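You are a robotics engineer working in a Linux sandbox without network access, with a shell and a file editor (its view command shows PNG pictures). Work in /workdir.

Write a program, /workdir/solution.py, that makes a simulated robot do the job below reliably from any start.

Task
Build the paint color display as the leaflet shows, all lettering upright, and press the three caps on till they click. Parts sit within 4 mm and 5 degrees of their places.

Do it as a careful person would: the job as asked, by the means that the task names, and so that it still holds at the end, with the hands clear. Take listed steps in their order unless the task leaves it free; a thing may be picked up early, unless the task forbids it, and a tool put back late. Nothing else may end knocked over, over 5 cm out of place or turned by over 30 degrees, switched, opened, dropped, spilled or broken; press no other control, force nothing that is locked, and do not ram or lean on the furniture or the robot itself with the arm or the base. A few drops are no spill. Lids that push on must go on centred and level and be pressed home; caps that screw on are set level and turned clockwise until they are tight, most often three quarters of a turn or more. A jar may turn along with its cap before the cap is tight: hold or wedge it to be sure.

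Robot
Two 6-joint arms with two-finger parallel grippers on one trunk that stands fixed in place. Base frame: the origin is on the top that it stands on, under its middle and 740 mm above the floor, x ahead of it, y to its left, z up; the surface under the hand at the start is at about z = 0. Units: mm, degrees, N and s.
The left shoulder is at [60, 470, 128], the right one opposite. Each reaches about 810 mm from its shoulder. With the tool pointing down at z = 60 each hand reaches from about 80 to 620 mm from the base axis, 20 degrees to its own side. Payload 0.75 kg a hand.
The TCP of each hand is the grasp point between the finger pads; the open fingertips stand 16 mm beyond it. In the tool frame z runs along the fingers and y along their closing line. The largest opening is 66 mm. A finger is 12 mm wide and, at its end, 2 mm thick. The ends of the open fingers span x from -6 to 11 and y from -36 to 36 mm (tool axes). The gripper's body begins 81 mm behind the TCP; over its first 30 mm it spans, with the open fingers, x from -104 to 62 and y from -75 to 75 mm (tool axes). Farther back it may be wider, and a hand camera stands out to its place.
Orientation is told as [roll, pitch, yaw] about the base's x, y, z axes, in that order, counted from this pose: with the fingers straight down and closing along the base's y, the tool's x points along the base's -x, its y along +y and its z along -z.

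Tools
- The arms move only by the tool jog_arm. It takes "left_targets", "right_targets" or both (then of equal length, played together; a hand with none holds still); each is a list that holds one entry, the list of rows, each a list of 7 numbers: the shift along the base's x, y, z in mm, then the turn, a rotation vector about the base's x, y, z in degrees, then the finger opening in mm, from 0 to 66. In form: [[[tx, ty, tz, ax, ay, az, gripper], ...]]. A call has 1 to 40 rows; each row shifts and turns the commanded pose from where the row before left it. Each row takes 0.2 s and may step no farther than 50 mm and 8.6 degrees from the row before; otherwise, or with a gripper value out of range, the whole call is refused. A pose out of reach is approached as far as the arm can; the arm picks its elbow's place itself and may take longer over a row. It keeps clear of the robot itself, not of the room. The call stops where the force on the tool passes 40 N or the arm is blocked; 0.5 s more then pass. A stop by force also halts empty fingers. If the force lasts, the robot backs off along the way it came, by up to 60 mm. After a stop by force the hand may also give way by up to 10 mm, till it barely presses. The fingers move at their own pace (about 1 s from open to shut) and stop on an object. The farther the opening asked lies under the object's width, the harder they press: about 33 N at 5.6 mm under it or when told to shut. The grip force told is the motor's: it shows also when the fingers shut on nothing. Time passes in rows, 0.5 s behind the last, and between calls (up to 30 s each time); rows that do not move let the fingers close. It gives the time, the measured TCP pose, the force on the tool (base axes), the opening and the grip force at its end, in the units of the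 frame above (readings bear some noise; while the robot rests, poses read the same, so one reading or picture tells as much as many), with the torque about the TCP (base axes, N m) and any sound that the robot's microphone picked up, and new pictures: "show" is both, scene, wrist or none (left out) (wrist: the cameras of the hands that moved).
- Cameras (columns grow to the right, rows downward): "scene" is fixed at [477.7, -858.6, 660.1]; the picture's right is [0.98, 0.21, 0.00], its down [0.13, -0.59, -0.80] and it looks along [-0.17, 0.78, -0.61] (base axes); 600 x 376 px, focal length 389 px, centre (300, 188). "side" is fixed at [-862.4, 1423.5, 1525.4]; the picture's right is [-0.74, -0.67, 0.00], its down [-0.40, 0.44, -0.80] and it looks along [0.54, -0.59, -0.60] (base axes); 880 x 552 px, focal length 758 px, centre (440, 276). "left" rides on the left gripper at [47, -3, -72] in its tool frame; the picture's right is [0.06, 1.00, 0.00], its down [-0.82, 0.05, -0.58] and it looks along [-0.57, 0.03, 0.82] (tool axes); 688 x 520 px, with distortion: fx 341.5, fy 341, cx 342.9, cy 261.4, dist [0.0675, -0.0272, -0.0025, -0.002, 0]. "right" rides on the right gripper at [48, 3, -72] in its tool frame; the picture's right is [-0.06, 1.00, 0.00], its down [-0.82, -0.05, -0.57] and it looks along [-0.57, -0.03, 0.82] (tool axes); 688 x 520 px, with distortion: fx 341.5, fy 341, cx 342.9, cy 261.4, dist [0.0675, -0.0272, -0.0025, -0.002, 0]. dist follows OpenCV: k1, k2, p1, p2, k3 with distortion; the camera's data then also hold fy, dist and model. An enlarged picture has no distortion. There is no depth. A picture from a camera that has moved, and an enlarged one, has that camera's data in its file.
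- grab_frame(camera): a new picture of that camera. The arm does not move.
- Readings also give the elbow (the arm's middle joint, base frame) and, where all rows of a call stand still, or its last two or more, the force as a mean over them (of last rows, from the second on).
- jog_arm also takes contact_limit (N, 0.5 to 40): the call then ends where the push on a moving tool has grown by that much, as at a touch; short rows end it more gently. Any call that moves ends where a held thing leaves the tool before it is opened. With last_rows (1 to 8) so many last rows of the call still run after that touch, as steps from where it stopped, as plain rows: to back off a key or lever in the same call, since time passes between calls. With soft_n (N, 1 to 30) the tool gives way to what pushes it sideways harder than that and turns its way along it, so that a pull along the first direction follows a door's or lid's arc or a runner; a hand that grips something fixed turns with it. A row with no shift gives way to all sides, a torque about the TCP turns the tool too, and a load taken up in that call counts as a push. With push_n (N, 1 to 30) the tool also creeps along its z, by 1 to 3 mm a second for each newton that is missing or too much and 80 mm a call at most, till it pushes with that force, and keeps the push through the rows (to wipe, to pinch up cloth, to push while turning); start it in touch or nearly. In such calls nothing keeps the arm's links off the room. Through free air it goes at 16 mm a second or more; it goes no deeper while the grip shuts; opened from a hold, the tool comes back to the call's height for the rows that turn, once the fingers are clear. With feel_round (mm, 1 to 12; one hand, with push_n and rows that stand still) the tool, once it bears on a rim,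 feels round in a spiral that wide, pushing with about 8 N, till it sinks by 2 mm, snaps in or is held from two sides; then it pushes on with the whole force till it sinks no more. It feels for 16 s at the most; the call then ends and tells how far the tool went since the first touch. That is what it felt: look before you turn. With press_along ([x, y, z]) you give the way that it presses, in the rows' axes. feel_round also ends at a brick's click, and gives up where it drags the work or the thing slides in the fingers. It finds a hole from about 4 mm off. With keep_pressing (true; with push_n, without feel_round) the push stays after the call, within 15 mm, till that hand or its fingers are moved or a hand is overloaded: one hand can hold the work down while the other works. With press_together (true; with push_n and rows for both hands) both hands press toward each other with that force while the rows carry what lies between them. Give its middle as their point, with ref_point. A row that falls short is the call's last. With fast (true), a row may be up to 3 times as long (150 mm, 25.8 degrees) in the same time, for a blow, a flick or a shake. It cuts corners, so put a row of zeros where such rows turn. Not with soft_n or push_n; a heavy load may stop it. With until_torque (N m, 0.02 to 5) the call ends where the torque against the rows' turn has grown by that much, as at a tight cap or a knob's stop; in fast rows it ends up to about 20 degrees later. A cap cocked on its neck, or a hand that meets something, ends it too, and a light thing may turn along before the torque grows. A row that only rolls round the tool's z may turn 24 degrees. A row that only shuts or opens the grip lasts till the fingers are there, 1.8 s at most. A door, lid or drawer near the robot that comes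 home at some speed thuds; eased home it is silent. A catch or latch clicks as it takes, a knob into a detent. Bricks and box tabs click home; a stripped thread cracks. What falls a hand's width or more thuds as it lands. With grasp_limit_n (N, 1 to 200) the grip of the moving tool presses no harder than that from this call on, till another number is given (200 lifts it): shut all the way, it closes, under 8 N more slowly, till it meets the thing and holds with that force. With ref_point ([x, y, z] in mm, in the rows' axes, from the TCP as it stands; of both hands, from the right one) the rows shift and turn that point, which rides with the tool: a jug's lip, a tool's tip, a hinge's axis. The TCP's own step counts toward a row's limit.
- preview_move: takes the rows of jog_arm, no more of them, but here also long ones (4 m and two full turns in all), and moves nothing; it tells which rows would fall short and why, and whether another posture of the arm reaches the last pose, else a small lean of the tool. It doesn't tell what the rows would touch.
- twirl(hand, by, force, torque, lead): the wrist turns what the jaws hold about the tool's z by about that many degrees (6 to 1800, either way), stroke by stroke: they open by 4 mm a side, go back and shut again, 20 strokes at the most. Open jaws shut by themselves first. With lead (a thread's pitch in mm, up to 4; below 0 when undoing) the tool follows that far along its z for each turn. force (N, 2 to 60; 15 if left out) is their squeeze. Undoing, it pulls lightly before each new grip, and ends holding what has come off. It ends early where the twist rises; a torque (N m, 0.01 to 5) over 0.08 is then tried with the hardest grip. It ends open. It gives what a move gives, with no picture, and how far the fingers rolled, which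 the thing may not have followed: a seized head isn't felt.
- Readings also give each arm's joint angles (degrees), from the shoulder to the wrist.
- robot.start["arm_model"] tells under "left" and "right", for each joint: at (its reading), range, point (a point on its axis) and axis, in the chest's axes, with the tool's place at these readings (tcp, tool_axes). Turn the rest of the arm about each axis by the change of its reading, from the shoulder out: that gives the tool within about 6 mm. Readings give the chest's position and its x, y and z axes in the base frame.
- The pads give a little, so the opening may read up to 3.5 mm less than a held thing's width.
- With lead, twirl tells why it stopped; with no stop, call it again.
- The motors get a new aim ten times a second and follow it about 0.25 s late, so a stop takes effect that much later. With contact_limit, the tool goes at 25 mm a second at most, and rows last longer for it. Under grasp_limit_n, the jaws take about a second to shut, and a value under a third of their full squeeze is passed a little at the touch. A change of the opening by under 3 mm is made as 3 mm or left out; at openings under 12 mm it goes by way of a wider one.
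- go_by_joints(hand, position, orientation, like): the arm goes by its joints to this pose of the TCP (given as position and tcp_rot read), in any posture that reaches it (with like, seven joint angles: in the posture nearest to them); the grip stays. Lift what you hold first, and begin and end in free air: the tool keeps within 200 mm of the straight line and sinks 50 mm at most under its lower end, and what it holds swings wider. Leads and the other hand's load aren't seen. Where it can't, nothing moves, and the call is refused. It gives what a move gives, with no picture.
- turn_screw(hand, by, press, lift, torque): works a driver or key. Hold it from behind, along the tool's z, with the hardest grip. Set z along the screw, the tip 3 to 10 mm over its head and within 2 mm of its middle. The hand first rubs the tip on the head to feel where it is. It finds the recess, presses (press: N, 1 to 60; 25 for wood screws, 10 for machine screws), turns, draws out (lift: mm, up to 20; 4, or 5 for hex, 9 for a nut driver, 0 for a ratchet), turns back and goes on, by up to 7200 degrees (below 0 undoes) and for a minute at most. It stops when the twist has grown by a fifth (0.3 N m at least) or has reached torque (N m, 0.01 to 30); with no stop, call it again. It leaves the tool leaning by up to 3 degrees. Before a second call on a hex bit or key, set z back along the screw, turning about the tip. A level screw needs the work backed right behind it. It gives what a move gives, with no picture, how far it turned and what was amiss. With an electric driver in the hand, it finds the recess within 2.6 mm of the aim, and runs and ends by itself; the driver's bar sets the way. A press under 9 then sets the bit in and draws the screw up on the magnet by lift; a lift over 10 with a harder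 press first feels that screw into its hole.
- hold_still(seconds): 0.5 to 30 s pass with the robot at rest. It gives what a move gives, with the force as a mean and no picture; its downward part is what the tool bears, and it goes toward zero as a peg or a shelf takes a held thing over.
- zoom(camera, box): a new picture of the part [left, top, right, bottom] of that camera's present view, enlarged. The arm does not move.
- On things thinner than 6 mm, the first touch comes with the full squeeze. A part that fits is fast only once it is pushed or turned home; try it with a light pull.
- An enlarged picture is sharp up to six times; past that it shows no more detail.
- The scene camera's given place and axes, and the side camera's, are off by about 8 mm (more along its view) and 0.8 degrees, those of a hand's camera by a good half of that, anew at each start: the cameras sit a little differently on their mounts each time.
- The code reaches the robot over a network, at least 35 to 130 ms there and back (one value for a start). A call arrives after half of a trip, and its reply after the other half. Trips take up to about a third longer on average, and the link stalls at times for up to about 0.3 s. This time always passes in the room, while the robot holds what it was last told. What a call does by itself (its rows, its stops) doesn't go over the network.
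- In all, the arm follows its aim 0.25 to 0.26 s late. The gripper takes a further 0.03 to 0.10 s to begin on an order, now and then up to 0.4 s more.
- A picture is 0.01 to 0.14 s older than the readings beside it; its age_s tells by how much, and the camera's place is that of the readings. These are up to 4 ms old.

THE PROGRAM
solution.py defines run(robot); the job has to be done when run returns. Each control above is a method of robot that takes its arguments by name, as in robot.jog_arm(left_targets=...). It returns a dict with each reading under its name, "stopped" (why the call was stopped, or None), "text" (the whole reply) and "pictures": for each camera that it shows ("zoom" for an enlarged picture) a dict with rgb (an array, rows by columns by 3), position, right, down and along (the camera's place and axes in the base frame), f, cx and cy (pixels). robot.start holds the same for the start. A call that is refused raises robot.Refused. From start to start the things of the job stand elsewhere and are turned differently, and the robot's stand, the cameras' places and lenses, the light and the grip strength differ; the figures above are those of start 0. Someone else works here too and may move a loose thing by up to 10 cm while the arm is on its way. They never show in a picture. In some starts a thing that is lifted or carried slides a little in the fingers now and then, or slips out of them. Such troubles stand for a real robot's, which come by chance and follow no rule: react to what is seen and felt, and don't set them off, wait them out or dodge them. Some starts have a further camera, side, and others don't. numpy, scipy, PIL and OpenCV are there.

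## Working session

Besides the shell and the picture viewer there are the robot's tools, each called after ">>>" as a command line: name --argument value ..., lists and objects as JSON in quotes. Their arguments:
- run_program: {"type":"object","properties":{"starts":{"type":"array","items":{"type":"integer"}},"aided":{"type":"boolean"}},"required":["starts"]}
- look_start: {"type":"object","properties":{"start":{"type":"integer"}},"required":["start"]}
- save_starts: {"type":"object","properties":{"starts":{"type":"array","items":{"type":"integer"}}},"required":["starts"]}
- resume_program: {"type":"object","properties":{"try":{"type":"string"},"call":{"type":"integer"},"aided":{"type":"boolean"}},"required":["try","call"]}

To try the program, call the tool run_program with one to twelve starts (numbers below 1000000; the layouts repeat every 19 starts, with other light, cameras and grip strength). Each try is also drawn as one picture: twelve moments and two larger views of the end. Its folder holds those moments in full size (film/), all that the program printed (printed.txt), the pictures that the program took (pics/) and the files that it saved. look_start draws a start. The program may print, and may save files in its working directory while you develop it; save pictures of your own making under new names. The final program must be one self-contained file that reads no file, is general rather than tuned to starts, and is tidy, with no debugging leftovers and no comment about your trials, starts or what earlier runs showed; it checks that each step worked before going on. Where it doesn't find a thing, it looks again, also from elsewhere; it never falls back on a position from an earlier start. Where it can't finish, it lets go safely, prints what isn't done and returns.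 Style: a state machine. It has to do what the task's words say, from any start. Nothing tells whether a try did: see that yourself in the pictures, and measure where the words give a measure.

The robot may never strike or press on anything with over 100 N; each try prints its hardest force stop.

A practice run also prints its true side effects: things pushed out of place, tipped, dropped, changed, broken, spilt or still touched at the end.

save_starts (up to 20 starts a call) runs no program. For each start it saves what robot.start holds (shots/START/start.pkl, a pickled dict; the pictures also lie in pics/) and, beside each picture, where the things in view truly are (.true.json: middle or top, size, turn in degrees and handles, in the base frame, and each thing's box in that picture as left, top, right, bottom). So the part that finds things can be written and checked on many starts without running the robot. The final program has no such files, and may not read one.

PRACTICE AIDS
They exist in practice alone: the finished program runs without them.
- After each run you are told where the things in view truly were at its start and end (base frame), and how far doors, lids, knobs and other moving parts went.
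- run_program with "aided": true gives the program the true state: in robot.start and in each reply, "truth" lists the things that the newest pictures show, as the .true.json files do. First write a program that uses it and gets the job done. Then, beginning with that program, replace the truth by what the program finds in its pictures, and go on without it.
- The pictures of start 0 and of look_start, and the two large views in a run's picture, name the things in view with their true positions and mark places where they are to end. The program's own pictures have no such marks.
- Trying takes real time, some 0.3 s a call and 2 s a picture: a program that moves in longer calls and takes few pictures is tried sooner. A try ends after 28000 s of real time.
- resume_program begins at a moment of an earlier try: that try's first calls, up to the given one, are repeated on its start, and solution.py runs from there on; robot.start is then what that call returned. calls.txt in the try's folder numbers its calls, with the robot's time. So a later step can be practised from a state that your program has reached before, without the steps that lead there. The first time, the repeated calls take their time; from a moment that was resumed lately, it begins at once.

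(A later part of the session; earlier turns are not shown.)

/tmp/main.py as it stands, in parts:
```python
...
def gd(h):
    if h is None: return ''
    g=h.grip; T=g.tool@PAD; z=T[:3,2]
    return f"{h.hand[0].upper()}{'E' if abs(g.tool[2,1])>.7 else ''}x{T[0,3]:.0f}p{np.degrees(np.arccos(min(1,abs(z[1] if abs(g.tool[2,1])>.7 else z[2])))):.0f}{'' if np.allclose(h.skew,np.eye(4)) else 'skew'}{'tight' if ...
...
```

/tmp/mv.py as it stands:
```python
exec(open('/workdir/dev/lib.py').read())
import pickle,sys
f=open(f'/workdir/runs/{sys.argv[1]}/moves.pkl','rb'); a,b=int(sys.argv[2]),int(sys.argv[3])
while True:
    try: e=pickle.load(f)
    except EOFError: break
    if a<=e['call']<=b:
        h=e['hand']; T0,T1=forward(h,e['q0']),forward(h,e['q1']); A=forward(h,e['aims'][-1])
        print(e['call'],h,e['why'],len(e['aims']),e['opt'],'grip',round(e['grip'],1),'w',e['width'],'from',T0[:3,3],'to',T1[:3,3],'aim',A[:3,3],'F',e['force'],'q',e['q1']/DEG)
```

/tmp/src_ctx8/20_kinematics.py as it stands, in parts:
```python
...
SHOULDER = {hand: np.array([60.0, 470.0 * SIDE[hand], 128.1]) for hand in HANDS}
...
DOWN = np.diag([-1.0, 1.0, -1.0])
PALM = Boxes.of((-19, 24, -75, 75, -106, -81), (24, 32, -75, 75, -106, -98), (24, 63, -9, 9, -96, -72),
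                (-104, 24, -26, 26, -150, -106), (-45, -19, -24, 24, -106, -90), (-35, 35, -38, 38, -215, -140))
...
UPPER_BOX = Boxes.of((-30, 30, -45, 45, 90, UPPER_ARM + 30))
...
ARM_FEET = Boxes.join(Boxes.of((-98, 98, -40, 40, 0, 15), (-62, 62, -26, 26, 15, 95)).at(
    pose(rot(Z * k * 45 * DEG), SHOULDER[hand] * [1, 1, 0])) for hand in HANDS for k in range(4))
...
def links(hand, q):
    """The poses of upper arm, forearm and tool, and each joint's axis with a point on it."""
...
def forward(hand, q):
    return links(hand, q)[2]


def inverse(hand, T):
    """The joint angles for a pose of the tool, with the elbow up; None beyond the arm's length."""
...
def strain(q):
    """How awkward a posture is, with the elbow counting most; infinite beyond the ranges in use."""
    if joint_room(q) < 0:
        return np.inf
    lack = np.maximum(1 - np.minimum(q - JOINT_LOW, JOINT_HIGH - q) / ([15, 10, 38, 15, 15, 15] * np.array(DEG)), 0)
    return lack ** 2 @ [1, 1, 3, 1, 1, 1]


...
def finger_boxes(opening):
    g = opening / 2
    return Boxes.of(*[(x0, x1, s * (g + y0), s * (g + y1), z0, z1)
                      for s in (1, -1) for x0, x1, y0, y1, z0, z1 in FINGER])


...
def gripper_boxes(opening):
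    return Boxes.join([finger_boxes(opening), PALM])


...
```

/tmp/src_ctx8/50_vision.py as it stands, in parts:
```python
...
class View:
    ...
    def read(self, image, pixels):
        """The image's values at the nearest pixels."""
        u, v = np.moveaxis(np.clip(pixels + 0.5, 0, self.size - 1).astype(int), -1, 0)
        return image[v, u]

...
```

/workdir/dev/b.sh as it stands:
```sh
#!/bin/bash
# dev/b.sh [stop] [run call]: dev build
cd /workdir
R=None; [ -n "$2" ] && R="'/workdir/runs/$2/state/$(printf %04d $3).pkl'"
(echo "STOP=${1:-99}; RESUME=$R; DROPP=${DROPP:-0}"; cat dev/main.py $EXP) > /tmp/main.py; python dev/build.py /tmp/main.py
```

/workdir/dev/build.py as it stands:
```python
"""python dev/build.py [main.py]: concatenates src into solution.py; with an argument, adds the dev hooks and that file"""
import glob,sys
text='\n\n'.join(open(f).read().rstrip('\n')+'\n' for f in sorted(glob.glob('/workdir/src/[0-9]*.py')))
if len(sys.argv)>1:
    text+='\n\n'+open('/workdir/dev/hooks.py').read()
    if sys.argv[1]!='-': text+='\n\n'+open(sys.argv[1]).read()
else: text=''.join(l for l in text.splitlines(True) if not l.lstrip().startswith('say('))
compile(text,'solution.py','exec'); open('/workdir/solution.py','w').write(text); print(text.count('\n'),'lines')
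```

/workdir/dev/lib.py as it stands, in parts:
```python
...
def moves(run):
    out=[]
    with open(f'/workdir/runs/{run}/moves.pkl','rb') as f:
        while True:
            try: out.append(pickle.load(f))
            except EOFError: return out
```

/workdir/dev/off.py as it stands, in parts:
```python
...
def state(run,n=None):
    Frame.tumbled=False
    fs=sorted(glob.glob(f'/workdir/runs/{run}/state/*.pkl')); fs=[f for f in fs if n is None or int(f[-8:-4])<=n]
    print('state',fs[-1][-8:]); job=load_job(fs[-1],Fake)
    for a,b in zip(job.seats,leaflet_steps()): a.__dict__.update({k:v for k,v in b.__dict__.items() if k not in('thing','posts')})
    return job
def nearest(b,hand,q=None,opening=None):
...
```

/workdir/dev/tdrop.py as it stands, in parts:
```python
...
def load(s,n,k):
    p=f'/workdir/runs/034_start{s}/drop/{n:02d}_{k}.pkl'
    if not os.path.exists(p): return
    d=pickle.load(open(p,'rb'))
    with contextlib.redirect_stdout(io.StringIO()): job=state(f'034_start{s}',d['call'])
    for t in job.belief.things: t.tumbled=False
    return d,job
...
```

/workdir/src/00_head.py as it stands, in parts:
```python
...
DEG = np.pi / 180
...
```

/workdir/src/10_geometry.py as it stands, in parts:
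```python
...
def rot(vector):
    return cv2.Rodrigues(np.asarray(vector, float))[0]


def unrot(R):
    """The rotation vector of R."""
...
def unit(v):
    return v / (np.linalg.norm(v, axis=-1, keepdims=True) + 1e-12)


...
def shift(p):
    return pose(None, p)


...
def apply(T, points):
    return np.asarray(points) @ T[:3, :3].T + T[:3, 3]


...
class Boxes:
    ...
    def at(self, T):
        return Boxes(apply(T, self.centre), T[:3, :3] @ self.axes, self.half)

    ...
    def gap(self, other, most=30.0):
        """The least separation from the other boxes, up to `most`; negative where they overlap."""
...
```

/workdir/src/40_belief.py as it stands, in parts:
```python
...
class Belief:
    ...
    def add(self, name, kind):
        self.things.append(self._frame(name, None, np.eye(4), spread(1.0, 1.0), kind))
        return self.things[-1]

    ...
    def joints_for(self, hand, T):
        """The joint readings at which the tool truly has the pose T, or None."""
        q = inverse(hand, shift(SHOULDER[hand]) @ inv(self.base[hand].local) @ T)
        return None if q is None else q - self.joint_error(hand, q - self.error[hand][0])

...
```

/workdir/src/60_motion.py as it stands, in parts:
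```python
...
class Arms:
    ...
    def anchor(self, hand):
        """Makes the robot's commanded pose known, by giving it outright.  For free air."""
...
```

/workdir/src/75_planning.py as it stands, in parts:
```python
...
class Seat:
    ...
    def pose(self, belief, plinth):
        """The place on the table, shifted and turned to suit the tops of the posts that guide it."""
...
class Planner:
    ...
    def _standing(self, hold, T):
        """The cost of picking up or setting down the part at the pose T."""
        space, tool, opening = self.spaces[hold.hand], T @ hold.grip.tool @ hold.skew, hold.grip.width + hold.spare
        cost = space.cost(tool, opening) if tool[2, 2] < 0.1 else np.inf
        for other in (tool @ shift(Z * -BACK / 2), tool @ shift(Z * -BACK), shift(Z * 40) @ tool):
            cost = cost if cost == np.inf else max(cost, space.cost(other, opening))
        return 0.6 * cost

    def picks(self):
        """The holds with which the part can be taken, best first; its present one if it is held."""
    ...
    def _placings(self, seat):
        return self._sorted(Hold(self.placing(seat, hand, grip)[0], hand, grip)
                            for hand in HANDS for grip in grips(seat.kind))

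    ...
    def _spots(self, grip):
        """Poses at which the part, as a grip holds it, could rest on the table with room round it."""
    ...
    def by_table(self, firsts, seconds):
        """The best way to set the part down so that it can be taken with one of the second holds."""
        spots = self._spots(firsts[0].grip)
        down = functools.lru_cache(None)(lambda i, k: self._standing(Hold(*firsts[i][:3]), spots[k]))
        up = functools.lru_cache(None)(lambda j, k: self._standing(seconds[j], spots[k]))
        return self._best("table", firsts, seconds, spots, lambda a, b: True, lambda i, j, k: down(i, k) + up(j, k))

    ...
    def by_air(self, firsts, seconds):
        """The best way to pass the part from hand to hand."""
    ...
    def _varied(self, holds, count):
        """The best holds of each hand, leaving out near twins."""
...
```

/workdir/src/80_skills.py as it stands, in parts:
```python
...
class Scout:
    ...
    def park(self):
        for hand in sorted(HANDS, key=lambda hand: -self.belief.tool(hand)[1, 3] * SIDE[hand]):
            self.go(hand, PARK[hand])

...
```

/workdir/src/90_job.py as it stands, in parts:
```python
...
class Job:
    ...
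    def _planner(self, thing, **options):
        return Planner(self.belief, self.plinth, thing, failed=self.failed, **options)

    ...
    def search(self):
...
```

```bash
cd /workdir; cat > /tmp/t1.py <<'E'
exec(open('/workdir/dev/off.py').read())
job=state('038_start91',708); b=job.belief; sign=[t for t in b.things if t.kind=='sign'][0]; seat=job.seat
P=job._planner(sign); picks=P.picks()
firsts, seconds = P._varied(picks, 24), P._varied(P._placings(seat), 12)
print(len(firsts),[gd(h) for h in seconds])
spots=P._spots(firsts[0].grip); print(len(spots))
for h in seconds:
    c=np.array([P._standing(h,T) for T in spots]); s=np.array([strain(inverse(h.hand,T@h.grip.tool)) for T in spots]); print(gd(h),(c<np.inf).sum(),(s<np.inf).sum(),np.sort(c)[:5])
    k=np.argsort(s)[:4]
    for i in k: q=b.joints_for(h.hand,spots[i]@h.grip.tool); print('   ',spots[i][:3,3],s[i],nearest(b,h.hand,q,22.))
t=time.time(); print(P.by_table(firsts,seconds)[0],time.time()-t)
t=time.time(); print(P.by_air(firsts,seconds)[0],time.time()-t)
E
python /tmp/t1.py | head -90
```

```text
state 0708.pkl
15 ['Rx55p60', 'Rx-55p60', 'Rx-50p65', 'Rx50p65']
309
Rx55p60 0 124 [inf inf inf inf inf]
    [355.7  -76.94  16.  ] 0.0 [(-31.6, 'palm', 'plinth0'), (-29.2, 'palm', 'orange11'), (-23.7, 'palm', 'post5')]
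    [128.41 129.67  16.  ] 0.0 [(-71.5, 'palm', 'mast'), (-27.3, 'fingers', 'mast'), (-26.8, 'fore', 'mast')]
    [151.94 190.46  16.  ] 0.0 [(-66.4, 'palm', 'mast'), (-61.6, 'fore', 'mast'), (-9.2, 'palm', 'room')]
    [ 529.44 -324.19   16.  ] 0.0 [(-9.2, 'palm', 'room'), (-6.5, 'fingers', 'holder2'), (4.1, 'palm', 'sign8')]
Rx-55p60 0 144 [inf inf inf inf inf]
    [141.43  79.55  16.  ] 0.0 [(-59.5, 'palm', 'mast'), (-17.6, 'fingers', 'mast'), (-9.2, 'palm', 'room')]
    [ 229.2  -363.85   16.  ] 0.0 [(-30.8, 'palm', 'holder2'), (-9.2, 'palm', 'room'), (0.7, 'fingers', 'holder2')]
    [391.97 -82.86  16.  ] 0.0 [(-43.2, 'palm', 'plinth0'), (-33.4, 'palm', 'orange11'), (-27.8, 'palm', 'red9')]
    [359.23 -88.41  16.  ] 0.0 [(-43.1, 'palm', 'plinth0'), (-32.3, 'palm', 'post5'), (-31.4, 'palm', 'orange11')]
Rx-50p65 0 135 [inf inf inf inf inf]
    [141.43  79.55  16.  ] 0.0 [(-58.4, 'palm', 'mast'), (-15.9, 'fingers', 'mast'), (2.0, 'palm', 'room')]
    [391.97 -82.86  16.  ] 0.0 [(-29.6, 'palm', 'yellow13'), (-26.0, 'palm', 'orange11'), (-21.8, 'palm', 'plinth0')]
    [359.23 -88.41  16.  ] 0.0 [(-32.6, 'palm', 'yellow13'), (-32.0, 'palm', 'plinth0'), (-31.9, 'palm', 'post5')]
    [ 429.   -120.91   16.  ] 0.0 [(-58.1, 'fore', 'rail4'), (-44.0, 'fore', 'post5'), (-41.8, 'fore', 'other')]
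Rx50p65 0 115 [inf inf inf inf inf]
    [355.7  -76.94  16.  ] 0.0 [(-32.0, 'palm', 'plinth0'), (-25.3, 'palm', 'red9'), (-24.1, 'palm', 'orange11')]
    [128.41 129.67  16.  ] 0.0 [(-68.2, 'palm', 'mast'), (-26.5, 'fore', 'mast'), (-24.8, 'fingers', 'mast')]
    [ 529.44 -324.19   16.  ] 0.0 [(-15.0, 'palm', 'holder2'), (-10.0, 'fingers', 'holder2'), (2.0, 'palm', 'room')]
    [151.94 190.46  16.  ] 0.0 [(-65.9, 'palm', 'mast'), (-62.2, 'fore', 'mast'), (2.0, 'palm', 'room')]
inf 5.56114387512207
inf 0.3204219341278076
```

```bash
cd /workdir; python /tmp/mv.py 038_start84 329 416 | cut -c1-250 | grep -v set_grip | grep -v relax | head -48; python /tmp/mv.py 038_start86 515 526 | cut -c1-250
```

```text
329 left follow<sweep 20 {} grip 17.8 w 18.5 from [436.56 105.11 158.61] to [206.34 396.3   78.35] aim [206.7  397.92  83.41] F [2.5, -2.4, -1.1] q [ -47.14   -8.73  137.59   16.84   80.68 -151.22]
335 left follow<sweep 22 {} grip 66.0 w 66.0 from [205.37 395.53  77.98] to [293.12 509.38  82.3 ] aim [295.1  511.29  85.21] F [-3.3, -1.5, 0.3] q [  20.63   21.02  109.23  -13.55  104.63 -123.32]
340 left follow<sweep 22 {} grip 66.0 w 66.0 from [293.79 509.18  81.74] to [205.48 394.44  76.33] aim [206.51 394.83  81.19] F [2.6, -2.1, -0.9] q [ -47.88   -7.85  137.46   16.88   80.68 -153.33]
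345 left follow<take 15 {} grip 24.0 w 24.2 from [204.99 393.35  75.82] to [201.55 432.51  42.18] aim [200.12 447.76  29.95] F [-0.9, -1.4, 2.2] q [ -42.68   -6.83  145.87   21.22   71.04 -153.12]
346 left follow<slide 8 {} grip 24.0 w 24.2 from [201.55 432.51  42.18] to [201.38 435.53  65.98] aim [204.2  430.61  71.85] F [-0.6, 0.4, -3.1] q [ -42.2   -11.15  144.18   20.88   77.12 -150.63]
348 left follow<sweep 35 {} grip 24.0 w 24.2 from [201.69 435.62  66.17] to [202.59 417.61  87.65] aim [204.72 414.4   93.18] F [1.0, -0.3, -3.3] q [-45.31 -12.69 139.98  19.    82.63  29.39]
354 left follow<take 15 {} grip 24.0 w 23.4 from [202.42 417.73  87.5 ] to [202.41 433.61  32.5 ] aim [201.64 442.04  23.62] F [0.0, -1.0, 1.2] q [-42.42  -5.3  146.8   21.9   68.2   26.01]
355 left follow<slide 9 {} grip 24.0 w 23.4 from [202.41 433.61  32.5 ] to [202.79 423.8   64.57] aim [205.79 419.55  70.72] F [1.2, -0.3, -3.0] q [-44.38  -9.76 142.92  20.09  76.94  28.46]
357 left follow<sweep 38 {} grip 24.0 w 23.4 from [202.98 423.92  64.74] to [205.69 404.35  65.23] aim [205.37 405.08  64.67] F [-0.3, 0.1, 3.0] q [ -46.95   -7.23  139.87   18.4    77.79 -153.8 ]
363 left follow<take 16 {} grip 24.0 w 23.7 from [205.59 404.52  64.93] to [201.13 444.86  51.99] aim [198.39 467.55  25.89] F [-0.2, -0.7, 2.0] q [ -40.62  -10.7   147.08   22.45   72.53 -150.65]
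364 left follow<slide 8 {} grip 24.0 w 23.7 from [201.13 444.86  51.99] to [200.69 446.92  75.05] aim [203.72 443.16  81.53] F [0.5, 0.3, -3.5] q [ -40.3   -14.45  145.01   22.     78.68 -148.43]
366 left follow<sweep 41 {} grip 24.0 w 23.7 from [200.99 446.87  75.23] to [188.36 461.9   70.71] aim [209.29 526.8   88.22] F [1.2, -0.7, -3.5] q [ -27.41  -14.73  144.92   15.35   78.91 -107.81]
368 left follow<sweep 30 {} grip 24.0 w 23.7 from [188.36 461.9   70.71] to [205.64 420.94  84.87] aim [204.86 420.64  82.9 ] F [-1.4, 2.3, -1.0] q [-43.65 -11.43 139.73  19.17  82.32  30.26]
374 left follow<take 15 {} grip 24.0 w 24.4 from [207.53 419.68  89.84] to [204.1  452.07  39.43] aim [199.49 461.78  27.32] F [0.7, -1.3, 3.3] q [-37.88  -7.6  147.72  23.41  69.46  29.2 ]
375 left follow<slide 8 {} grip 24.0 w 24.4 from [204.1  452.07  39.43] to [203.   453.52  64.22] aim [207.05 450.26  68.92] F [0.1, -0.7, -3.2] q [-37.7  -12.32 145.87  22.58  75.95  31.97]
377 left follow<sweep 35 {} grip 24.0 w 24.4 from [203.65 453.48  64.72] to [204.88 394.83  76.51] aim [206.48 392.33  78.43] F [-2.1, 2.0, 0.3] q [ -48.5    -7.75  137.58   17.31   80.91 -153.11]
383 left follow<take 15 {} grip 24.0 w 23.9 from [204.68 394.55  76.5 ] to [201.87 434.34  43.08] aim [200.61 447.65  29.76] F [0.6, -1.1, 2.5] q [ -42.4    -7.04  145.96   21.5    71.24 -152.83]
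384 left follow<slide 8 {} grip 24.0 w 23.9 from [201.87 434.34  43.08] to [201.33 436.92  67.04] aim [204.84 432.24  72.88] F [1.2, -0.2, -3.3] q [ -42.28  -11.45  144.33   21.23   77.36 -150.91]
386 left follow<sweep 35 {} grip 24.0 w 23.9 from [201.25 437.02  67.73] to [203.04 416.42  88.26] aim [205.27 414.    93.19] F [0.2, 0.0, -2.9] q [-45.64 -12.61 139.79  19.09  82.76  29.57]
392 left follow<take 15 {} grip 24.0 w 24.2 from [203.03 416.39  88.3 ] to [203.49 432.42  33.04] aim [202.27 441.89  23.38] F [-0.1, -1.4, 2.9] q [-42.49  -5.17 146.48  21.88  68.36  25.97]
393 left follow<slide 9 {} grip 24.0 w 24.2 from [203.49 432.42  33.04] to [203.61 423.74  65.05] aim [207.07 418.26  71.43] F [0.9, 0.0, -3.2] q [-44.42  -9.67 142.78  20.27  77.06  27.76]
395 left follow<sweep 38 {} grip 24.0 w 24.2 from [203.47 423.7   65.57] to [206.28 403.32  64.52] aim [205.89 404.96  64.32] F [0.1, -1.4, 1.1] q [ -47.1    -6.85  139.69   18.44   77.7  -153.72]
401 left follow<take 16 {} grip 24.0 w 24.2 from [206.27 403.34  64.13] to [201.3  444.02  52.06] aim [198.52 467.66  25.92] F [-0.1, -0.6, 2.4] q [ -40.81  -10.48  146.9    22.4    72.66 -150.65]
402 left follow<slide 8 {} grip 24.0 w 24.2 from [201.3  444.02  52.06] to [201.3  446.11  75.11] aim [204.13 442.16  81.7 ] F [-0.1, -1.4, -3.2] q [ -40.46  -14.36  144.9    22.04   78.64 -148.41]
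404 left follow<sweep 19 {} grip 24.0 w 24.2 from [200.94 446.32  76.06] to [189.55 456.45  74.77] aim [210.26 483.77 105.85] F [3.0, -2.6, -1.1] q [ -29.93  -17.23  145.25   15.67   78.62 -135.19]
406 left follow<sweep 35 {} grip 24.0 w 24.2 from [189.55 456.45  74.77] to [203.17 430.5  107.64] aim [205.29 427.67 110.75] F [0.4, -0.6, -2.5] q [-35.96 -24.66 141.21  15.3   81.27  41.67]
412 left follow<take 17 {} grip 24.0 w 23.4 from [202.48 431.22 109.25] to [205.2  420.52  32.28] aim [205.08 422.21  29.43] F [-0.3, -0.9, 1.4] q [-38.   -11.56 148.13  16.55  62.34  33.48]
413 left _nudge<align 3 {} grip 24.0 w 23.4 from [205.2  420.52  32.28] to [208.46 418.5   34.66] aim [209.55 417.12  35.7 ] F [2.3, -2.5, -2.1] q [-37.87 -12.97 148.29  16.7   61.54  33.09]
414 left _nudge<align 3 {} grip 24.0 w 23.4 from [208.46 418.5   34.66] to [208.15 418.52  33.78] aim [207.39 418.12  32.24] F [1.0, -1.4, 0.9] q [-37.86 -12.94 148.46  16.69  61.23  33.07]
415 left _nudge<align 3 {} grip 24.0 w 23.4 from [208.15 418.52  33.78] to [207.75 418.95  33.16] aim [207.04 418.3   31.79] F [1.5, -1.8, 0.7] q [-37.8  -12.95 148.63  16.7   61.04  33.08]
416 left _nudge<swing 3 {} grip 24.0 w 23.4 from [207.75 418.95  33.16] to [201.64 423.33  26.12] aim [204.08 421.36  25.62] F [-1.5, 2.5, -1.0] q [-37.81  -9.93 148.65  16.5   61.68  32.8 ]
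515 right _nudge<align 3 {} grip 0.0 w 8.4 from [ 388.09 -161.42  198.81] to [ 389.11 -160.82  199.29] aim [ 391.59 -159.05  211.62] F [0.3, 0.0, -0.1] q [ 39.21  10.    84.     9.42  74.31 134.55]
516 right _nudge<swing 3 {} grip 0.0 w 8.4 from [ 389.11 -160.82  199.29] to [ 390.92 -159.2   181.51] aim [ 394.2  -157.02  185.74] F [-2.4, -1.0, -0.6] q [ 39.2   12.11  84.23   9.51  74.01 134.53]
518 right follow<slide 25 {} grip 0.0 w 8.4 from [ 390.92 -159.2   181.51] to [ 391.17 -159.83  123.29] aim [ 393.49 -158.33  119.86] F [-0.6, -0.4, 13.4] q [ 38.91  14.04  92.96  10.78  63.1  131.69]
519 right _nudge<relax 3 {} grip 0.0 w 8.4 from [ 391.17 -159.83  123.29] to [ 391.47 -159.79  123.68] aim [ 394.93 -157.13  135.63] F [2.7, 0.9, 5.2] q [ 38.85  13.99  92.98  10.9   63.02 131.59]
520 right set_grip<lower 2 {} grip 17.9 w 18.3 from [ 391.47 -159.79  123.68] to [ 391.56 -159.61  123.41] aim [ 394.93 -157.13  135.63] F [2.5, 2.2, 0.5] q [ 38.84  13.96  93.1   10.97  62.8  131.51]
521 right follow<slide 11 {} grip 17.9 w 18.3 from [ 391.56 -159.61  123.41] to [ 389.46 -168.23  179.  ] aim [ 393.19 -166.74  200.89] F [0.2, 0.5, -2.9] q [ 37.98  10.15  87.66  10.67  71.68 132.01]
523 left follow<sweep 56 {} grip 66.0 w 66.1 from [430.36 -71.45 239.78] to [ 34.07 332.84  57.29] aim [ 98.22 233.87  68.04] F [1.3, -1.6, -1.2] q [-67.44 -16.33 149.8  -23.82  71.62  14.68]
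525 left set_grip<go_with 2 {} grip 38.0 w 38.0 from [ 34.07 332.84  57.29] to [ 33.55 334.23  57.4 ] aim [ 34.07 332.84  57.29] F [1.9, -2.6, -0.2] q [-67.45 -16.68 150.06 -23.79  71.68  14.72]
```

```bash
cd /workdir; cat > /tmp/t2.py <<'E'
exec(open('/workdir/dev/lib.py').read())
rows=[]
for d in sorted(glob.glob('/workdir/runs/03[0-9]_*')):
    try: f=open(d+'/moves.pkl','rb')
    except OSError: continue
    txt=open(d+'/printed.txt').read().split('\n'); bad=set()
    for i,l in enumerate(txt):
        if 'out of reach, appr' in l:
            m=next((re.match(r'\[(\d+) ',x) for x in txt[i+1:i+4] if re.match(r'\[(\d+) ',x)),None)
            if m: bad.add(int(m[1]))
    while True:
        try: e=pickle.load(f)
        except EOFError: break
        h=e['hand']; q=e['q1']; up,fo,T=links(h,q)[:3]; p=T[:3,3]-SHOULDER[h]*[1,1,0]; isbad=e['call'] in bad or e['call']+1 in bad and len(e['aims'])>40
        if np.hypot(*p[:2])<185 or isbad:
            w=e['width']; tip=apply(T,[0,0,16])-SHOULDER[h]*[1,1,0]
            rows.append((isbad,d[-11:],e['call'],round(np.hypot(*p[:2])),round(p[2]),'tip',round(np.hypot(*tip[:2])),round(tip[2]),'w',round(w),'fing',round(finger_boxes(w).at(T).gap(ARM_FEET)),'palm',round(PALM.at(T).gap(ARM_FEET)),'up',round(gripper_boxes(w).at(T).gap(UPPER_BOX.at(up))),np.round(q/DEG).astype(int).tolist()))
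for r in rows:
    if r[0]: print(*r)
print()
last=None
for r in sorted([r for r in rows if not r[0] and r[4]<130],key=lambda r:r[6])[:400]:
    k=(r[1],r[2]//8)
    if k not in globals().setdefault('seen',set()): seen.add(k); print(*r) if len(seen)<32 else 0
E
python /tmp/t2.py
```

```text
True 037_start28 245 168 88 tip 175 76 w 66 fing 22 palm 24 up 30 [-103, -42, 160, 41, 65, 11]
True 038_start84 345 146 42 tip 143 29 w 24 fing 25 palm 30 up 30 [-43, -7, 146, 21, 71, -153]
True 038_start84 354 147 32 tip 144 19 w 23 fing 24 palm 30 up 30 [-42, -5, 147, 22, 68, 26]
True 038_start84 363 143 52 tip 141 39 w 24 fing 29 palm 30 up 30 [-41, -11, 147, 22, 73, -151]
True 038_start84 366 129 71 tip 124 57 w 24 fing 30 palm 30 up 30 [-27, -15, 145, 15, 79, -108]
True 038_start84 374 145 39 tip 143 26 w 24 fing 29 palm 30 up 30 [-38, -8, 148, 23, 69, 29]
True 038_start84 383 146 43 tip 143 30 w 24 fing 25 palm 30 up 30 [-42, -7, 146, 21, 71, -153]
True 038_start84 392 148 33 tip 145 20 w 24 fing 25 palm 30 up 30 [-42, -5, 146, 22, 68, 26]
True 038_start84 401 144 52 tip 141 39 w 24 fing 29 palm 30 up 30 [-41, -10, 147, 22, 73, -151]
True 038_start84 404 130 75 tip 126 61 w 24 fing 30 palm 30 up 30 [-30, -17, 145, 16, 79, -135]
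True 038_start86 523 140 57 tip 138 44 w 66 fing 21 palm 30 up 30 [-67, -16, 150, -24, 72, 15]

False 035_start65 82 87 116 tip 84 101 w 66 fing 20 palm 30 up 30 [-68, -38, 148, 12, 90, -50]
False 038_start86 525 138 57 tip 137 44 w 38 fing 28 palm 30 up 30 [-67, -17, 150, -24, 72, 15]
False 034_start66 137 151 10 tip 140 -2 w 37 fing 26 palm 30 up 30 [73, 12, 135, 1, 75, 5]
False 038_start84 364 143 75 tip 140 62 w 24 fing 30 palm 30 up 30 [-40, -14, 145, 22, 79, -148]
False 038_start84 375 144 64 tip 141 51 w 24 fing 30 palm 30 up 30 [-38, -12, 146, 23, 76, 32]
False 038_start84 402 143 75 tip 141 62 w 24 fing 30 palm 30 up 30 [-40, -14, 145, 22, 79, -148]
False 038_start84 346 146 66 tip 142 53 w 24 fing 30 palm 30 up 30 [-42, -11, 144, 21, 77, -151]
False 038_start84 384 145 67 tip 142 54 w 24 fing 30 palm 30 up 30 [-42, -11, 144, 21, 77, -151]
False 038_start84 408 147 109 tip 144 94 w 66 fing 30 palm 30 up 30 [-36, -25, 141, 15, 82, 42]
False 038_start84 355 150 65 tip 146 51 w 23 fing 30 palm 30 up 30 [-44, -10, 143, 20, 77, 28]
False 038_start84 416 149 26 tip 146 12 w 23 fing 21 palm 30 up 30 [-38, -10, 149, 16, 62, 33]
False 038_start85 694 153 17 tip 146 3 w 37 fing 30 palm 30 up 30 [89, -1, 143, -10, 65, -6]
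False 038_start85 696 153 13 tip 146 -1 w 37 fing 30 palm 30 up 30 [90, 0, 143, -10, 64, -6]
False 038_start84 393 151 65 tip 147 52 w 24 fing 30 palm 30 up 30 [-44, -10, 143, 20, 77, 28]
False 033_start57 387 154 26 tip 148 15 w 24 fing 29 palm 30 up 30 [-88, 6, 141, 23, 74, -164]
False 033_start57 392 153 23 tip 148 12 w 8 fing 30 palm 30 up 30 [-88, 7, 141, 23, 74, -164]
False 034_start65 327 153 26 tip 149 13 w 24 fing 25 palm 30 up 30 [-45, -2, 145, 21, 68, 24]
False 034_start65 331 153 22 tip 149 9 w 24 fing 23 palm 30 up 30 [-44, -1, 145, 21, 67, 23]
False 038_start93 884 160 17 tip 151 4 w 21 fing 30 palm 30 up 30 [77, 4, 138, -1, 70, -2]
False 035_start65 78 163 97 tip 152 85 w 66 fing 30 palm 30 up 30 [-28, -2, 129, 4, 93, 11]
False 038_start93 879 160 23 tip 152 10 w 37 fing 30 palm 30 up 30 [77, 2, 138, -1, 70, -2]
False 038_start92 528 157 65 tip 153 52 w 8 fing 30 palm 30 up 30 [-80, -10, 143, 22, 76, -142]
False 038_start93 490 151 116 tip 153 102 w 66 fing 30 palm 30 up 30 [-58, -35, 148, 27, 79, -8]
False 038_start94 432 155 34 tip 153 23 w 8 fing 30 palm 30 up 30 [-17, -1, 147, -29, 71, 156]
False 038_start94 430 156 39 tip 154 27 w 24 fing 30 palm 30 up 30 [-17, -3, 147, -29, 71, 156]
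False 038_start92 524 158 33 tip 155 20 w 24 fing 30 palm 30 up 30 [-80, -3, 145, 24, 69, -146]
False 038_start84 378 163 77 tip 157 63 w 24 fing 30 palm 30 up 30 [-49, -8, 138, 17, 81, -153]
False 038_start84 330 163 78 tip 158 65 w 18 fing 30 palm 30 up 30 [-47, -9, 138, 17, 81, -151]
False 038_start84 341 164 76 tip 158 63 w 66 fing 30 palm 30 up 30 [-48, -8, 137, 17, 81, -153]
False 038_start91 679 164 19 tip 160 3 w 37 fing 30 palm 30 up 30 [31, -9, 147, 7, 57, 18]
False 038_start91 680 164 19 tip 160 3 w 22 fing 30 palm 30 up 30 [31, -9, 147, 7, 57, 18]
```

```bash
cd /workdir; cat > /tmp/exp_prev.py <<'E'
def experiment(job):
    w=job.worker; b=job.belief; R=job.robot; hand='left'; S=SHOULDER[hand]*[1,1,0]
    w.park(); w.arms.anchor(hand); out=[]; shown=0
    T0=forward(hand,w.arms.aim[hand]); q0=w.arms.aim[hand]
    def row(A,B,g): return [*(B[:3,3]-A[:3,3]).tolist(),*(unrot(B[:3,:3]@A[:3,:3].T)/DEG).tolist(),g]
    for az,z,pitch,roll,g in itertools.product((-100,-65,-30,0),(8,25,50,80),(-25,0,36),(0,90,180),(24.,66.)):
        if g==66. and (az not in(-65,) ): continue
        if roll==180 and az not in(-65,): continue
        Rm=rot(Z*az*DEG)@rot(Y*pitch*DEG)@DOWN@rot(Z*(roll if roll!=180 else 160)*DEG)
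        P=lambda r,zz: pose(Rm,S+rot(Z*az*DEG)@X*r+Z*zz)
        Ts=[T0,P(260,200),P(260,z)]+[P(r,z) for r in range(200,90,-3)]
        r=R.preview_move(left_targets=[[row(A,B,g) for A,B in zip(Ts,Ts[1:])]])
        if shown<3: print(r['text'],[k for k in r]); shown+=1
        out.append(((az,z,pitch,roll,g),Ts,r['text']))
    pickle.dump(out,open('prev.pkl','wb'))
E
EXP=/tmp/exp_prev.py dev/b.sh
```

```text
2713 lines
```

>>> run_program --starts '[0]' --aided true

```text
start 0: the program ran to its end; ended at 21 s after 150 calls; force stops 0; side effects: none; picture: runs/039_start0/film.png
truly, at the start (base frame, mm): display plinth middle [399.0, -45.0, 17.0], turned -80.0 degrees; title sign middle [535.0, -391.0, 16.0], turned 105.0 degrees; top rail middle [233.0, -18.0, 6.0], turned 78.0 degrees; grooved post middle [471.0, -296.0, 93.0], turned -97.0 degrees; grooved post middle [464.0, -361.0, 93.0], turned -97.0 degrees; grooved post middle [456.0, -427.0, 93.0], turned -97.0 degrees; red sample slat middle [84.0, 204.0, 16.0], turned -2.0 degrees; orange sample slat middle [182.0, 173.0, 16.0], turned -126.0 degrees; yellow sample slat middle [414.0, 137.0, 16.0], turned -165.0 degrees; white sample slat middle [254.0, 347.0, 16.0], turned 79.0 degrees; black sample slat middle [459.0, 426.0, 16.0], turned -176.0 degrees; blue sample slat middle [376.0, 216.0, 22.0], turned -90.0 degrees; green sample slat middle [163.0, 343.0, 16.0], turned 54.0 degrees; pink sample slat middle [534.0, 303.0, 16.0], turned -18.0 degrees; china post cap middle [111.0, 0.0, 12.0], turned 74.0 degrees; china post cap middle [316.0, -253.0, 12.0], turned -147.0 degrees
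truly, at the end (base frame, mm): display plinth middle [399.0, -45.0, 17.0], turned -80.0 degrees; title sign middle [535.0, -391.0, 16.0], turned 105.0 degrees; top rail middle [233.0, -18.0, 6.0], turned 78.0 degrees; grooved post middle [471.0, -296.0, 93.0], turned -97.0 degrees; grooved post middle [464.0, -361.0, 93.0], turned -97.0 degrees; grooved post middle [456.0, -427.0, 93.0], turned -97.0 degrees; red sample slat middle [84.0, 204.0, 16.0], turned -2.0 degrees; orange sample slat middle [182.0, 173.0, 16.0], turned -126.0 degrees; yellow sample slat middle [414.0, 137.0, 16.0], turned -165.0 degrees; white sample slat middle [254.0, 347.0, 16.0], turned 79.0 degrees; black sample slat middle [459.0, 426.0, 16.0], turned -176.0 degrees; blue sample slat middle [376.0, 216.0, 22.0], turned -90.0 degrees; green sample slat middle [163.0, 343.0, 16.0], turned 54.0 degrees; pink sample slat middle [534.0, 303.0, 16.0], turned -18.0 degrees; china post cap middle [111.0, 0.0, 12.0], turned 74.0 degrees; china post cap middle [316.0, -253.0, 12.0], turned -147.0 degrees
```

```bash
cd /workdir; head -c 2500 runs/039_start0/printed.txt; python - <<'E'
import pickle
o=pickle.load(open('/workdir/runs/039_start0/prev.pkl','rb'))
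for k,T,t in o[10:13]+o[60:62]: print(k,t[:600])
E
```

```text
left hand would fall short: row 3, 4, 5, 6, 7, 8, 9, 10, 11, 12, 13, 14, 15, 16, 17, 18, 19, 20, 21, 22, 23, 24, 25, 26, 27, 28, 29, 30, 31, 32, 33, 34, 35, 36, 37, 38, 39 (row 3: the arm would meet the robot's body; short by 5.0 mm and 0.0 degrees; no clear posture reaches the last pose from here) ['stopped', 'text', 'left hand would fall short', 'truth', 'pictures']
left hand would fall short: row 1, 2, 3, 4, 5, 6, 7, 8, 9, 10, 11, 12, 13, 14, 15, 16, 17, 18, 19, 20, 21, 22, 23, 24, 25, 26, 27, 28, 29, 30, 31, 32, 33, 34, 35, 36, 37, 38, 39 (row 1: joint 6 at its end (1 is at the shoulder); short by 108.0 mm and 54.0 degrees; no clear posture reaches the last pose from here) ['stopped', 'text', 'left hand would fall short', 'truth', 'pictures']
left hand would fall short: row 14, 15, 16, 17, 18, 19, 20, 21, 22, 23, 24, 25, 26, 27, 28, 29, 30, 31, 32, 33, 34, 35, 36, 37, 38, 39 (row 14: the arm would meet the robot's body; short by 6.0 mm and 0.0 degrees; no clear posture reaches the last pose from here) ['stopped', 'text', 'left hand would fall short', 'truth', 'pictures']
[150 12s] END 59s wall
                                                                                                                                                                                                                                                                                                                                                                                                                                                                                                                                                                                                                                                                                                                                                                                                                                                                                                                                                                                                                                                                                                                                                                                                                                                                     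                                                                                                                                                                    (-100, 25, 36, 0, 24.0) left hand would fall short: row 31, 32, 33, 34, 35, 36, 37, 38, 39 (row 31: the arm would meet the robot's body; short by 4.0 mm and 0.0 degrees; no clear posture reaches the last pose from here)
(-100, 25, 36, 90, 24.0) left hand would fall short: row 1, 2, 3, 4, 5, 6, 7, 8, 9, 10, 11, 12, 13, 14, 15, 16, 17, 18, 19, 20, 21, 22, 23, 24, 25, 26, 27, 28, 29, 30, 31, 32, 33, 34, 35, 36, 37, 38, 39 (row 1: joint 6 at its end (1 is at the shoulder); short by 158.0 mm and 80.0 degrees; no clear posture reaches the last pose from here)
(-100, 50, -25, 0, 24.0) left hand would fall short: row 19, 20, 21, 22, 23, 24, 25, 26, 27, 28, 29, 30, 31, 32, 33, 34, 35, 36, 37, 38, 39 (row 19: the arm would meet the robot's body; short by 5.0 mm and 0.0 degrees; no clear posture reaches the last pose from here)
(-65, 50, -25, 0, 24.0) left hand would fall short: row 19, 20, 21, 22, 23, 24, 25, 26, 27, 28, 29, 30, 31, 32, 33, 34, 35, 36, 37, 38, 39 (row 19: the arm would meet the robot's body; short by 4.0 mm and 0.0 degrees; no clear posture reaches the last pose from here)
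(-65, 50, -25, 0, 66.0) left hand would fall short: row 19, 20, 21, 22, 23, 24, 25, 26, 27, 28, 29, 30, 31, 32, 33, 34, 35, 36, 37, 38, 39 (row 19: the arm would meet the robot's body; short by 4.0 mm and 0.0 degrees; no clear posture reaches the last pose from here)
```

```bash
cd /workdir; cat > /tmp/t3.py <<'E'
exec(open('/workdir/dev/lib.py').read())
o=pickle.load(open('/workdir/runs/039_start0/prev.pkl','rb')); D=[]
for k,Ts,t in o:
    m=re.search(r'\(row (\d+): (.*?); short by (\S+) mm',t)
    if not m: print(k,'free'); continue
    n,why,sh=int(m[1]),m[2],float(m[3])
    if n<3: continue
    S=SHOULDER['left']*[1,1,0]; T=Ts[n]; d=unit((T[:3,3]-S)*[1,1,0]); T=shift(d*sh)@T; q=inverse('left',T); up,fo=links('left',q)[:2]
    g=lambda B:round(B.gap(ARM_FEET,80))
    print(k,why[-14:],'r',round(np.hypot(*(T[:3,3]-S)[:2])),'fing',g(finger_boxes(k[4]).at(T)),'palm',g(PALM.at(T)),'up',round(gripper_boxes(k[4]).at(T).gap(UPPER_BOX.at(up),80)),np.round(q/DEG).astype(int).tolist())
    if 'body' in why and n>3: D.append((k,T))
pickle.dump(D,open('/tmp/D.pkl','wb'))
E
python /tmp/t3.py
```

```text
(-100, 8, -25, 0, 24.0) e robot's body r 205 fing 59 palm 32 up 63 [-100, -23, 165, 0, 12, 0]
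(-100, 8, 0, 0, 24.0) e robot's body r 173 fing 40 palm 44 up 80 [-100, -16, 155, 0, 41, 0]
(-100, 25, -25, 0, 24.0) e robot's body r 205 fing 66 palm 42 up 71 [-100, -28, 164, 0, 19, 0]
(-100, 25, 0, 0, 24.0) e robot's body r 136 fing 19 palm 8 up 80 [-100, -29, 159, 0, 49, 0]
(-100, 25, 36, 0, 24.0) e robot's body r 120 fing 2 palm 47 up 80 [-100, 0, 144, 0, 72, 0]
(-100, 50, -25, 0, 24.0) e robot's body r 157 fing 38 palm 2 up 69 [-100, -51, 167, 0, 39, 0]
(-100, 50, 0, 0, 24.0) e robot's body r 129 fing 19 palm 27 up 80 [-100, -36, 157, 0, 58, 0]
(-100, 50, 36, 0, 24.0) e robot's body r 129 fing 27 palm 73 up 80 [-100, -3, 140, 0, 79, 0]
(-100, 80, -25, 0, 24.0) e robot's body r 130 fing 22 palm 24 up 80 [-100, -66, 164, 0, 57, 0]
(-100, 80, 0, 0, 24.0) e robot's body r 124 fing 28 palm 57 up 80 [-100, -41, 153, 0, 68, 0]
(-100, 80, 36, 0, 24.0) e robot's body r 129 fing 47 palm 80 up 80 [-100, -8, 138, 0, 86, 0]
(-65, 8, -25, 0, 24.0) e robot's body r 200 fing 52 palm 32 up 60 [-65, -24, 166, 0, 13, 0]
(-65, 8, -25, 0, 66.0) e robot's body r 200 fing 52 palm 32 up 60 [-65, -24, 166, 0, 13, 0]
(-65, 8, -25, 90, 24.0) e robot's body r 220 fing 61 palm 35 up 72 [-65, -19, 163, 0, 11, 90]
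(-65, 8, -25, 90, 66.0) e robot's body r 220 fing 40 palm 35 up 72 [-65, -19, 163, 0, 11, 90]
(-65, 8, 0, 0, 24.0) e robot's body r 164 fing 33 palm 34 up 80 [-65, -18, 156, 0, 42, 0]
(-65, 8, 0, 0, 66.0) e robot's body r 164 fing 38 palm 34 up 80 [-65, -18, 156, 0, 42, 0]
(-65, 8, 0, 90, 24.0) e robot's body r 185 fing 40 palm 43 up 80 [-65, -13, 152, 0, 41, 90]
(-65, 8, 0, 90, 66.0) e robot's body r 185 fing 24 palm 43 up 80 [-65, -13, 152, 0, 41, 90]
(-65, 8, 36, 0, 24.0) e robot's body r 111 fing -6 palm 35 up 80 [-65, 2, 146, 0, 67, 0]
(-65, 8, 36, 0, 66.0) e robot's body r 111 fing 1 palm 35 up 80 [-65, 2, 146, 0, 67, 0]
(-65, 8, 36, 90, 24.0) e robot's body r 144 fing 16 palm 64 up 80 [-65, 7, 139, 0, 70, 90]
(-65, 8, 36, 90, 66.0) e robot's body r 144 fing 1 palm 64 up 80 [-65, 7, 139, 0, 70, 90]
(-65, 25, -25, 0, 24.0) e robot's body r 200 fing 60 palm 35 up 68 [-65, -30, 165, 0, 20, 0]
(-65, 25, -25, 0, 66.0) e robot's body r 200 fing 60 palm 35 up 68 [-65, -30, 165, 0, 20, 0]
(-65, 25, -25, 90, 24.0) e robot's body r 220 fing 68 palm 40 up 79 [-65, -24, 161, 0, 18, 90]
(-65, 25, -25, 90, 66.0) e robot's body r 220 fing 47 palm 40 up 79 [-65, -24, 161, 0, 18, 90]
(-65, 25, 0, 0, 24.0) e robot's body r 138 fing 18 palm 8 up 80 [-65, -28, 159, 0, 49, 0]
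(-65, 25, 0, 0, 66.0) e robot's body r 138 fing 26 palm 8 up 80 [-65, -28, 159, 0, 49, 0]
(-65, 25, 0, 90, 24.0) e robot's body r 172 fing 32 palm 30 up 80 [-65, -20, 153, 0, 47, 90]
(-65, 25, 0, 90, 66.0) e robot's body r 172 fing 20 palm 30 up 80 [-65, -20, 153, 0, 47, 90]
(-65, 25, 36, 0, 24.0) e robot's body r 119 fing 2 palm 46 up 80 [-65, 0, 144, 0, 72, 0]
(-65, 25, 36, 0, 66.0) e robot's body r 119 fing 9 palm 46 up 80 [-65, 0, 144, 0, 72, 0]
(-65, 25, 36, 90, 24.0) e robot's body r 148 fing 20 palm 72 up 80 [-65, 4, 138, 0, 74, 90]
(-65, 25, 36, 90, 66.0) e robot's body r 148 fing 17 palm 72 up 80 [-65, 4, 138, 0, 74, 90]
(-65, 50, -25, 0, 24.0) e robot's body r 156 fing 35 palm -2 up 69 [-65, -52, 167, 0, 39, 0]
(-65, 50, -25, 0, 66.0) e robot's body r 156 fing 43 palm -2 up 69 [-65, -52, 167, 0, 39, 0]
(-65, 50, -25, 90, 24.0) e robot's body r 198 fing 59 palm 25 up 79 [-65, -37, 162, 0, 30, 90]
(-65, 50, -25, 90, 66.0) e robot's body r 198 fing 42 palm 25 up 79 [-65, -37, 162, 0, 30, 90]
(-65, 50, 0, 0, 24.0) e robot's body r 129 fing 19 palm 27 up 80 [-65, -36, 157, 0, 58, 0]
(-65, 50, 0, 0, 66.0) e robot's body r 129 fing 25 palm 27 up 80 [-65, -36, 157, 0, 58, 0]
(-65, 50, 0, 90, 24.0) e robot's body r 168 fing 40 palm 36 up 80 [-65, -26, 151, 0, 54, 90]
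(-65, 50, 0, 90, 66.0) e robot's body r 168 fing 25 palm 36 up 80 [-65, -26, 151, 0, 54, 90]
(-65, 50, 36, 0, 24.0) e robot's body r 128 fing 25 palm 71 up 80 [-65, -3, 141, 0, 79, 0]
(-65, 50, 36, 0, 66.0) e robot's body r 128 fing 32 palm 71 up 80 [-65, -3, 141, 0, 79, 0]
(-65, 50, 36, 90, 24.0) e robot's body r 149 fing 38 palm 80 up 80 [-65, 0, 136, 0, 80, 90]
(-65, 50, 36, 90, 66.0) e robot's body r 149 fing 41 palm 80 up 80 [-65, 0, 136, 0, 80, 90]
(-65, 80, -25, 0, 24.0) e robot's body r 126 fing 17 palm 24 up 80 [-65, -68, 165, 0, 58, 0]
(-65, 80, -25, 0, 66.0) e robot's body r 126 fing 28 palm 24 up 80 [-65, -68, 165, 0, 58, 0]
(-65, 80, -25, 90, 24.0) e robot's body r 174 fing 51 palm 27 up 80 [-65, -50, 161, 0, 44, 90]
(-65, 80, -25, 90, 66.0) e robot's body r 174 fing 30 palm 27 up 80 [-65, -50, 161, 0, 44, 90]
(-65, 80, 0, 0, 24.0) e robot's body r 122 fing 25 palm 57 up 79 [-65, -42, 154, 0, 68, 0]
(-65, 80, 0, 0, 66.0) e robot's body r 122 fing 36 palm 57 up 79 [-65, -42, 154, 0, 68, 0]
(-65, 80, 0, 90, 24.0) e robot's body r 153 fing 46 palm 66 up 80 [-65, -34, 150, 0, 64, 90]
(-65, 80, 0, 90, 66.0) e robot's body r 153 fing 26 palm 66 up 80 [-65, -34, 150, 0, 64, 90]
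(-65, 80, 36, 0, 24.0) e robot's body r 128 fing 44 palm 80 up 80 [-65, -8, 138, 0, 86, 0]
(-65, 80, 36, 0, 66.0) e robot's body r 128 fing 44 palm 80 up 80 [-65, -8, 138, 0, 86, 0]
(-65, 80, 36, 90, 24.0) e robot's body r 131 fing 41 palm 80 up 80 [-65, -8, 138, 0, 86, 90]
(-65, 80, 36, 90, 66.0) e robot's body r 131 fing 24 palm 80 up 80 [-65, -8, 138, 0, 86, 90]
(-30, 8, -25, 0, 24.0) e robot's body r 210 fing 62 palm 32 up 67 [-30, -21, 165, 0, 12, 0]
(-30, 8, -25, 90, 24.0) e robot's body r 228 fing 69 palm 35 up 78 [-30, -17, 161, 0, 11, 90]
(-30, 8, 0, 0, 24.0) e robot's body r 173 fing 38 palm 43 up 80 [-30, -16, 155, 0, 41, 0]
(-30, 8, 0, 90, 24.0) e robot's body r 192 fing 48 palm 50 up 80 [-30, -12, 151, 0, 41, 90]
(-30, 8, 36, 0, 24.0) e robot's body r 111 fing -8 palm 36 up 80 [-30, 2, 146, 0, 67, 0]
(-30, 8, 36, 90, 24.0) e robot's body r 152 fing 25 palm 72 up 80 [-30, 8, 138, 0, 70, 90]
(-30, 25, -25, 0, 24.0) e robot's body r 210 fing 69 palm 46 up 75 [-30, -27, 163, 0, 19, 0]
(-30, 25, -25, 90, 24.0) e robot's body r 228 fing 76 palm 49 up 80 [-30, -22, 160, 0, 17, 90]
(-30, 25, 0, 0, 24.0) e robot's body r 136 fing 17 palm 6 up 80 [-30, -29, 159, 0, 49, 0]
(-30, 25, 0, 90, 24.0) e robot's body r 178 fing 39 palm 36 up 80 [-30, -19, 152, 0, 46, 90]
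(-30, 25, 36, 0, 24.0) e robot's body r 119 fing 0 palm 46 up 80 [-30, 0, 144, 0, 72, 0]
(-30, 25, 36, 90, 24.0) e robot's body r 156 fing 29 palm 77 up 80 [-30, 5, 136, 0, 74, 90]
(-30, 50, -25, 0, 24.0) e robot's body r 156 fing 36 palm -1 up 69 [-30, -52, 167, 0, 39, 0]
(-30, 50, -25, 90, 24.0) e robot's body r 199 fing 61 palm 26 up 79 [-30, -36, 162, 0, 29, 90]
(-30, 50, 0, 0, 24.0) e robot's body r 127 fing 19 palm 27 up 80 [-30, -36, 157, 0, 59, 0]
(-30, 50, 0, 90, 24.0) e robot's body r 173 fing 45 palm 36 up 80 [-30, -24, 150, 0, 54, 90]
(-30, 50, 36, 0, 24.0) e robot's body r 129 fing 26 palm 72 up 80 [-30, -3, 140, 0, 79, 0]
(-30, 50, 36, 90, 24.0) e robot's body r 156 fing 42 palm 80 up 80 [-30, 1, 135, 0, 80, 90]
(-30, 80, -25, 0, 24.0) e robot's body r 126 fing 17 palm 24 up 80 [-30, -68, 165, 0, 58, 0]
(-30, 80, -25, 90, 24.0) e robot's body r 178 fing 55 palm 27 up 80 [-30, -48, 160, 0, 43, 90]
(-30, 80, 0, 0, 24.0) e robot's body r 123 fing 26 palm 57 up 80 [-30, -42, 154, 0, 68, 0]
(-30, 80, 0, 90, 24.0) e robot's body r 160 fing 49 palm 66 up 80 [-30, -32, 149, 0, 63, 90]
(-30, 80, 36, 0, 24.0) e robot's body r 129 fing 46 palm 80 up 80 [-30, -8, 138, 0, 86, 0]
(-30, 80, 36, 90, 24.0) e robot's body r 120 fing 31 palm 80 up 77 [-30, -10, 140, 0, 86, 90]
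(0, 8, -25, 0, 24.0) e robot's body r 200 fing 59 palm 32 up 60 [0, -24, 166, 0, 13, 0]
(0, 8, -25, 90, 24.0) e robot's body r 218 fing 66 palm 35 up 70 [0, -19, 163, 0, 11, 90]
(0, 8, 0, 0, 24.0) e robot's body r 165 fing 37 palm 40 up 80 [0, -18, 156, 0, 42, 0]
(0, 8, 0, 90, 24.0) e robot's body r 185 fing 48 palm 48 up 80 [0, -13, 152, 0, 41, 90]
(0, 8, 36, 0, 24.0) e robot's body r 111 fing -3 palm 40 up 80 [0, 2, 146, 0, 67, 0]
(0, 8, 36, 90, 24.0) e robot's body r 144 fing 24 palm 69 up 80 [0, 7, 139, 0, 70, 90]
(0, 25, -25, 0, 24.0) e robot's body r 200 fing 67 palm 40 up 68 [0, -30, 165, 0, 20, 0]
(0, 25, -25, 90, 24.0) e robot's body r 218 fing 73 palm 43 up 80 [0, -25, 162, 0, 18, 90]
(0, 25, 0, 0, 24.0) e robot's body r 137 fing 22 palm 12 up 80 [0, -28, 159, 0, 49, 0]
(0, 25, 0, 90, 24.0) e robot's body r 171 fing 39 palm 34 up 80 [0, -20, 153, 0, 47, 90]
(0, 25, 36, 0, 24.0) e robot's body r 120 fing 5 palm 49 up 80 [0, 0, 144, 0, 72, 0]
(0, 25, 36, 90, 24.0) e robot's body r 148 fing 28 palm 75 up 80 [0, 4, 138, 0, 74, 90]
(0, 50, -25, 0, 24.0) e robot's body r 156 fing 40 palm 3 up 69 [0, -52, 167, 0, 39, 0]
(0, 50, -25, 90, 24.0) e robot's body r 198 fing 66 palm 29 up 80 [0, -37, 162, 0, 30, 90]
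(0, 50, 0, 0, 24.0) e robot's body r 128 fing 21 palm 27 up 80 [0, -36, 157, 0, 59, 0]
(0, 50, 0, 90, 24.0) e robot's body r 168 fing 45 palm 36 up 80 [0, -26, 151, 0, 54, 90]
(0, 50, 36, 0, 24.0) e robot's body r 128 fing 30 palm 74 up 80 [0, -3, 141, 0, 79, 0]
(0, 50, 36, 90, 24.0) e robot's body r 149 fing 42 palm 80 up 80 [0, 0, 136, 0, 80, 90]
(0, 80, -25, 0, 24.0) e robot's body r 128 fing 23 palm 24 up 80 [0, -67, 165, 0, 58, 0]
(0, 80, -25, 90, 24.0) e robot's body r 175 fing 56 palm 27 up 80 [0, -49, 160, 0, 44, 90]
(0, 80, 0, 0, 24.0) e robot's body r 123 fing 31 palm 57 up 80 [0, -42, 154, 0, 68, 0]
(0, 80, 0, 90, 24.0) e robot's body r 154 fing 49 palm 66 up 80 [0, -33, 149, 0, 64, 90]
(0, 80, 36, 0, 24.0) e robot's body r 128 fing 49 palm 80 up 80 [0, -8, 138, 0, 86, 0]
(0, 80, 36, 90, 24.0) e robot's body r 145 fing 60 palm 80 up 80 [0, -5, 135, 0, 86, 90]
```

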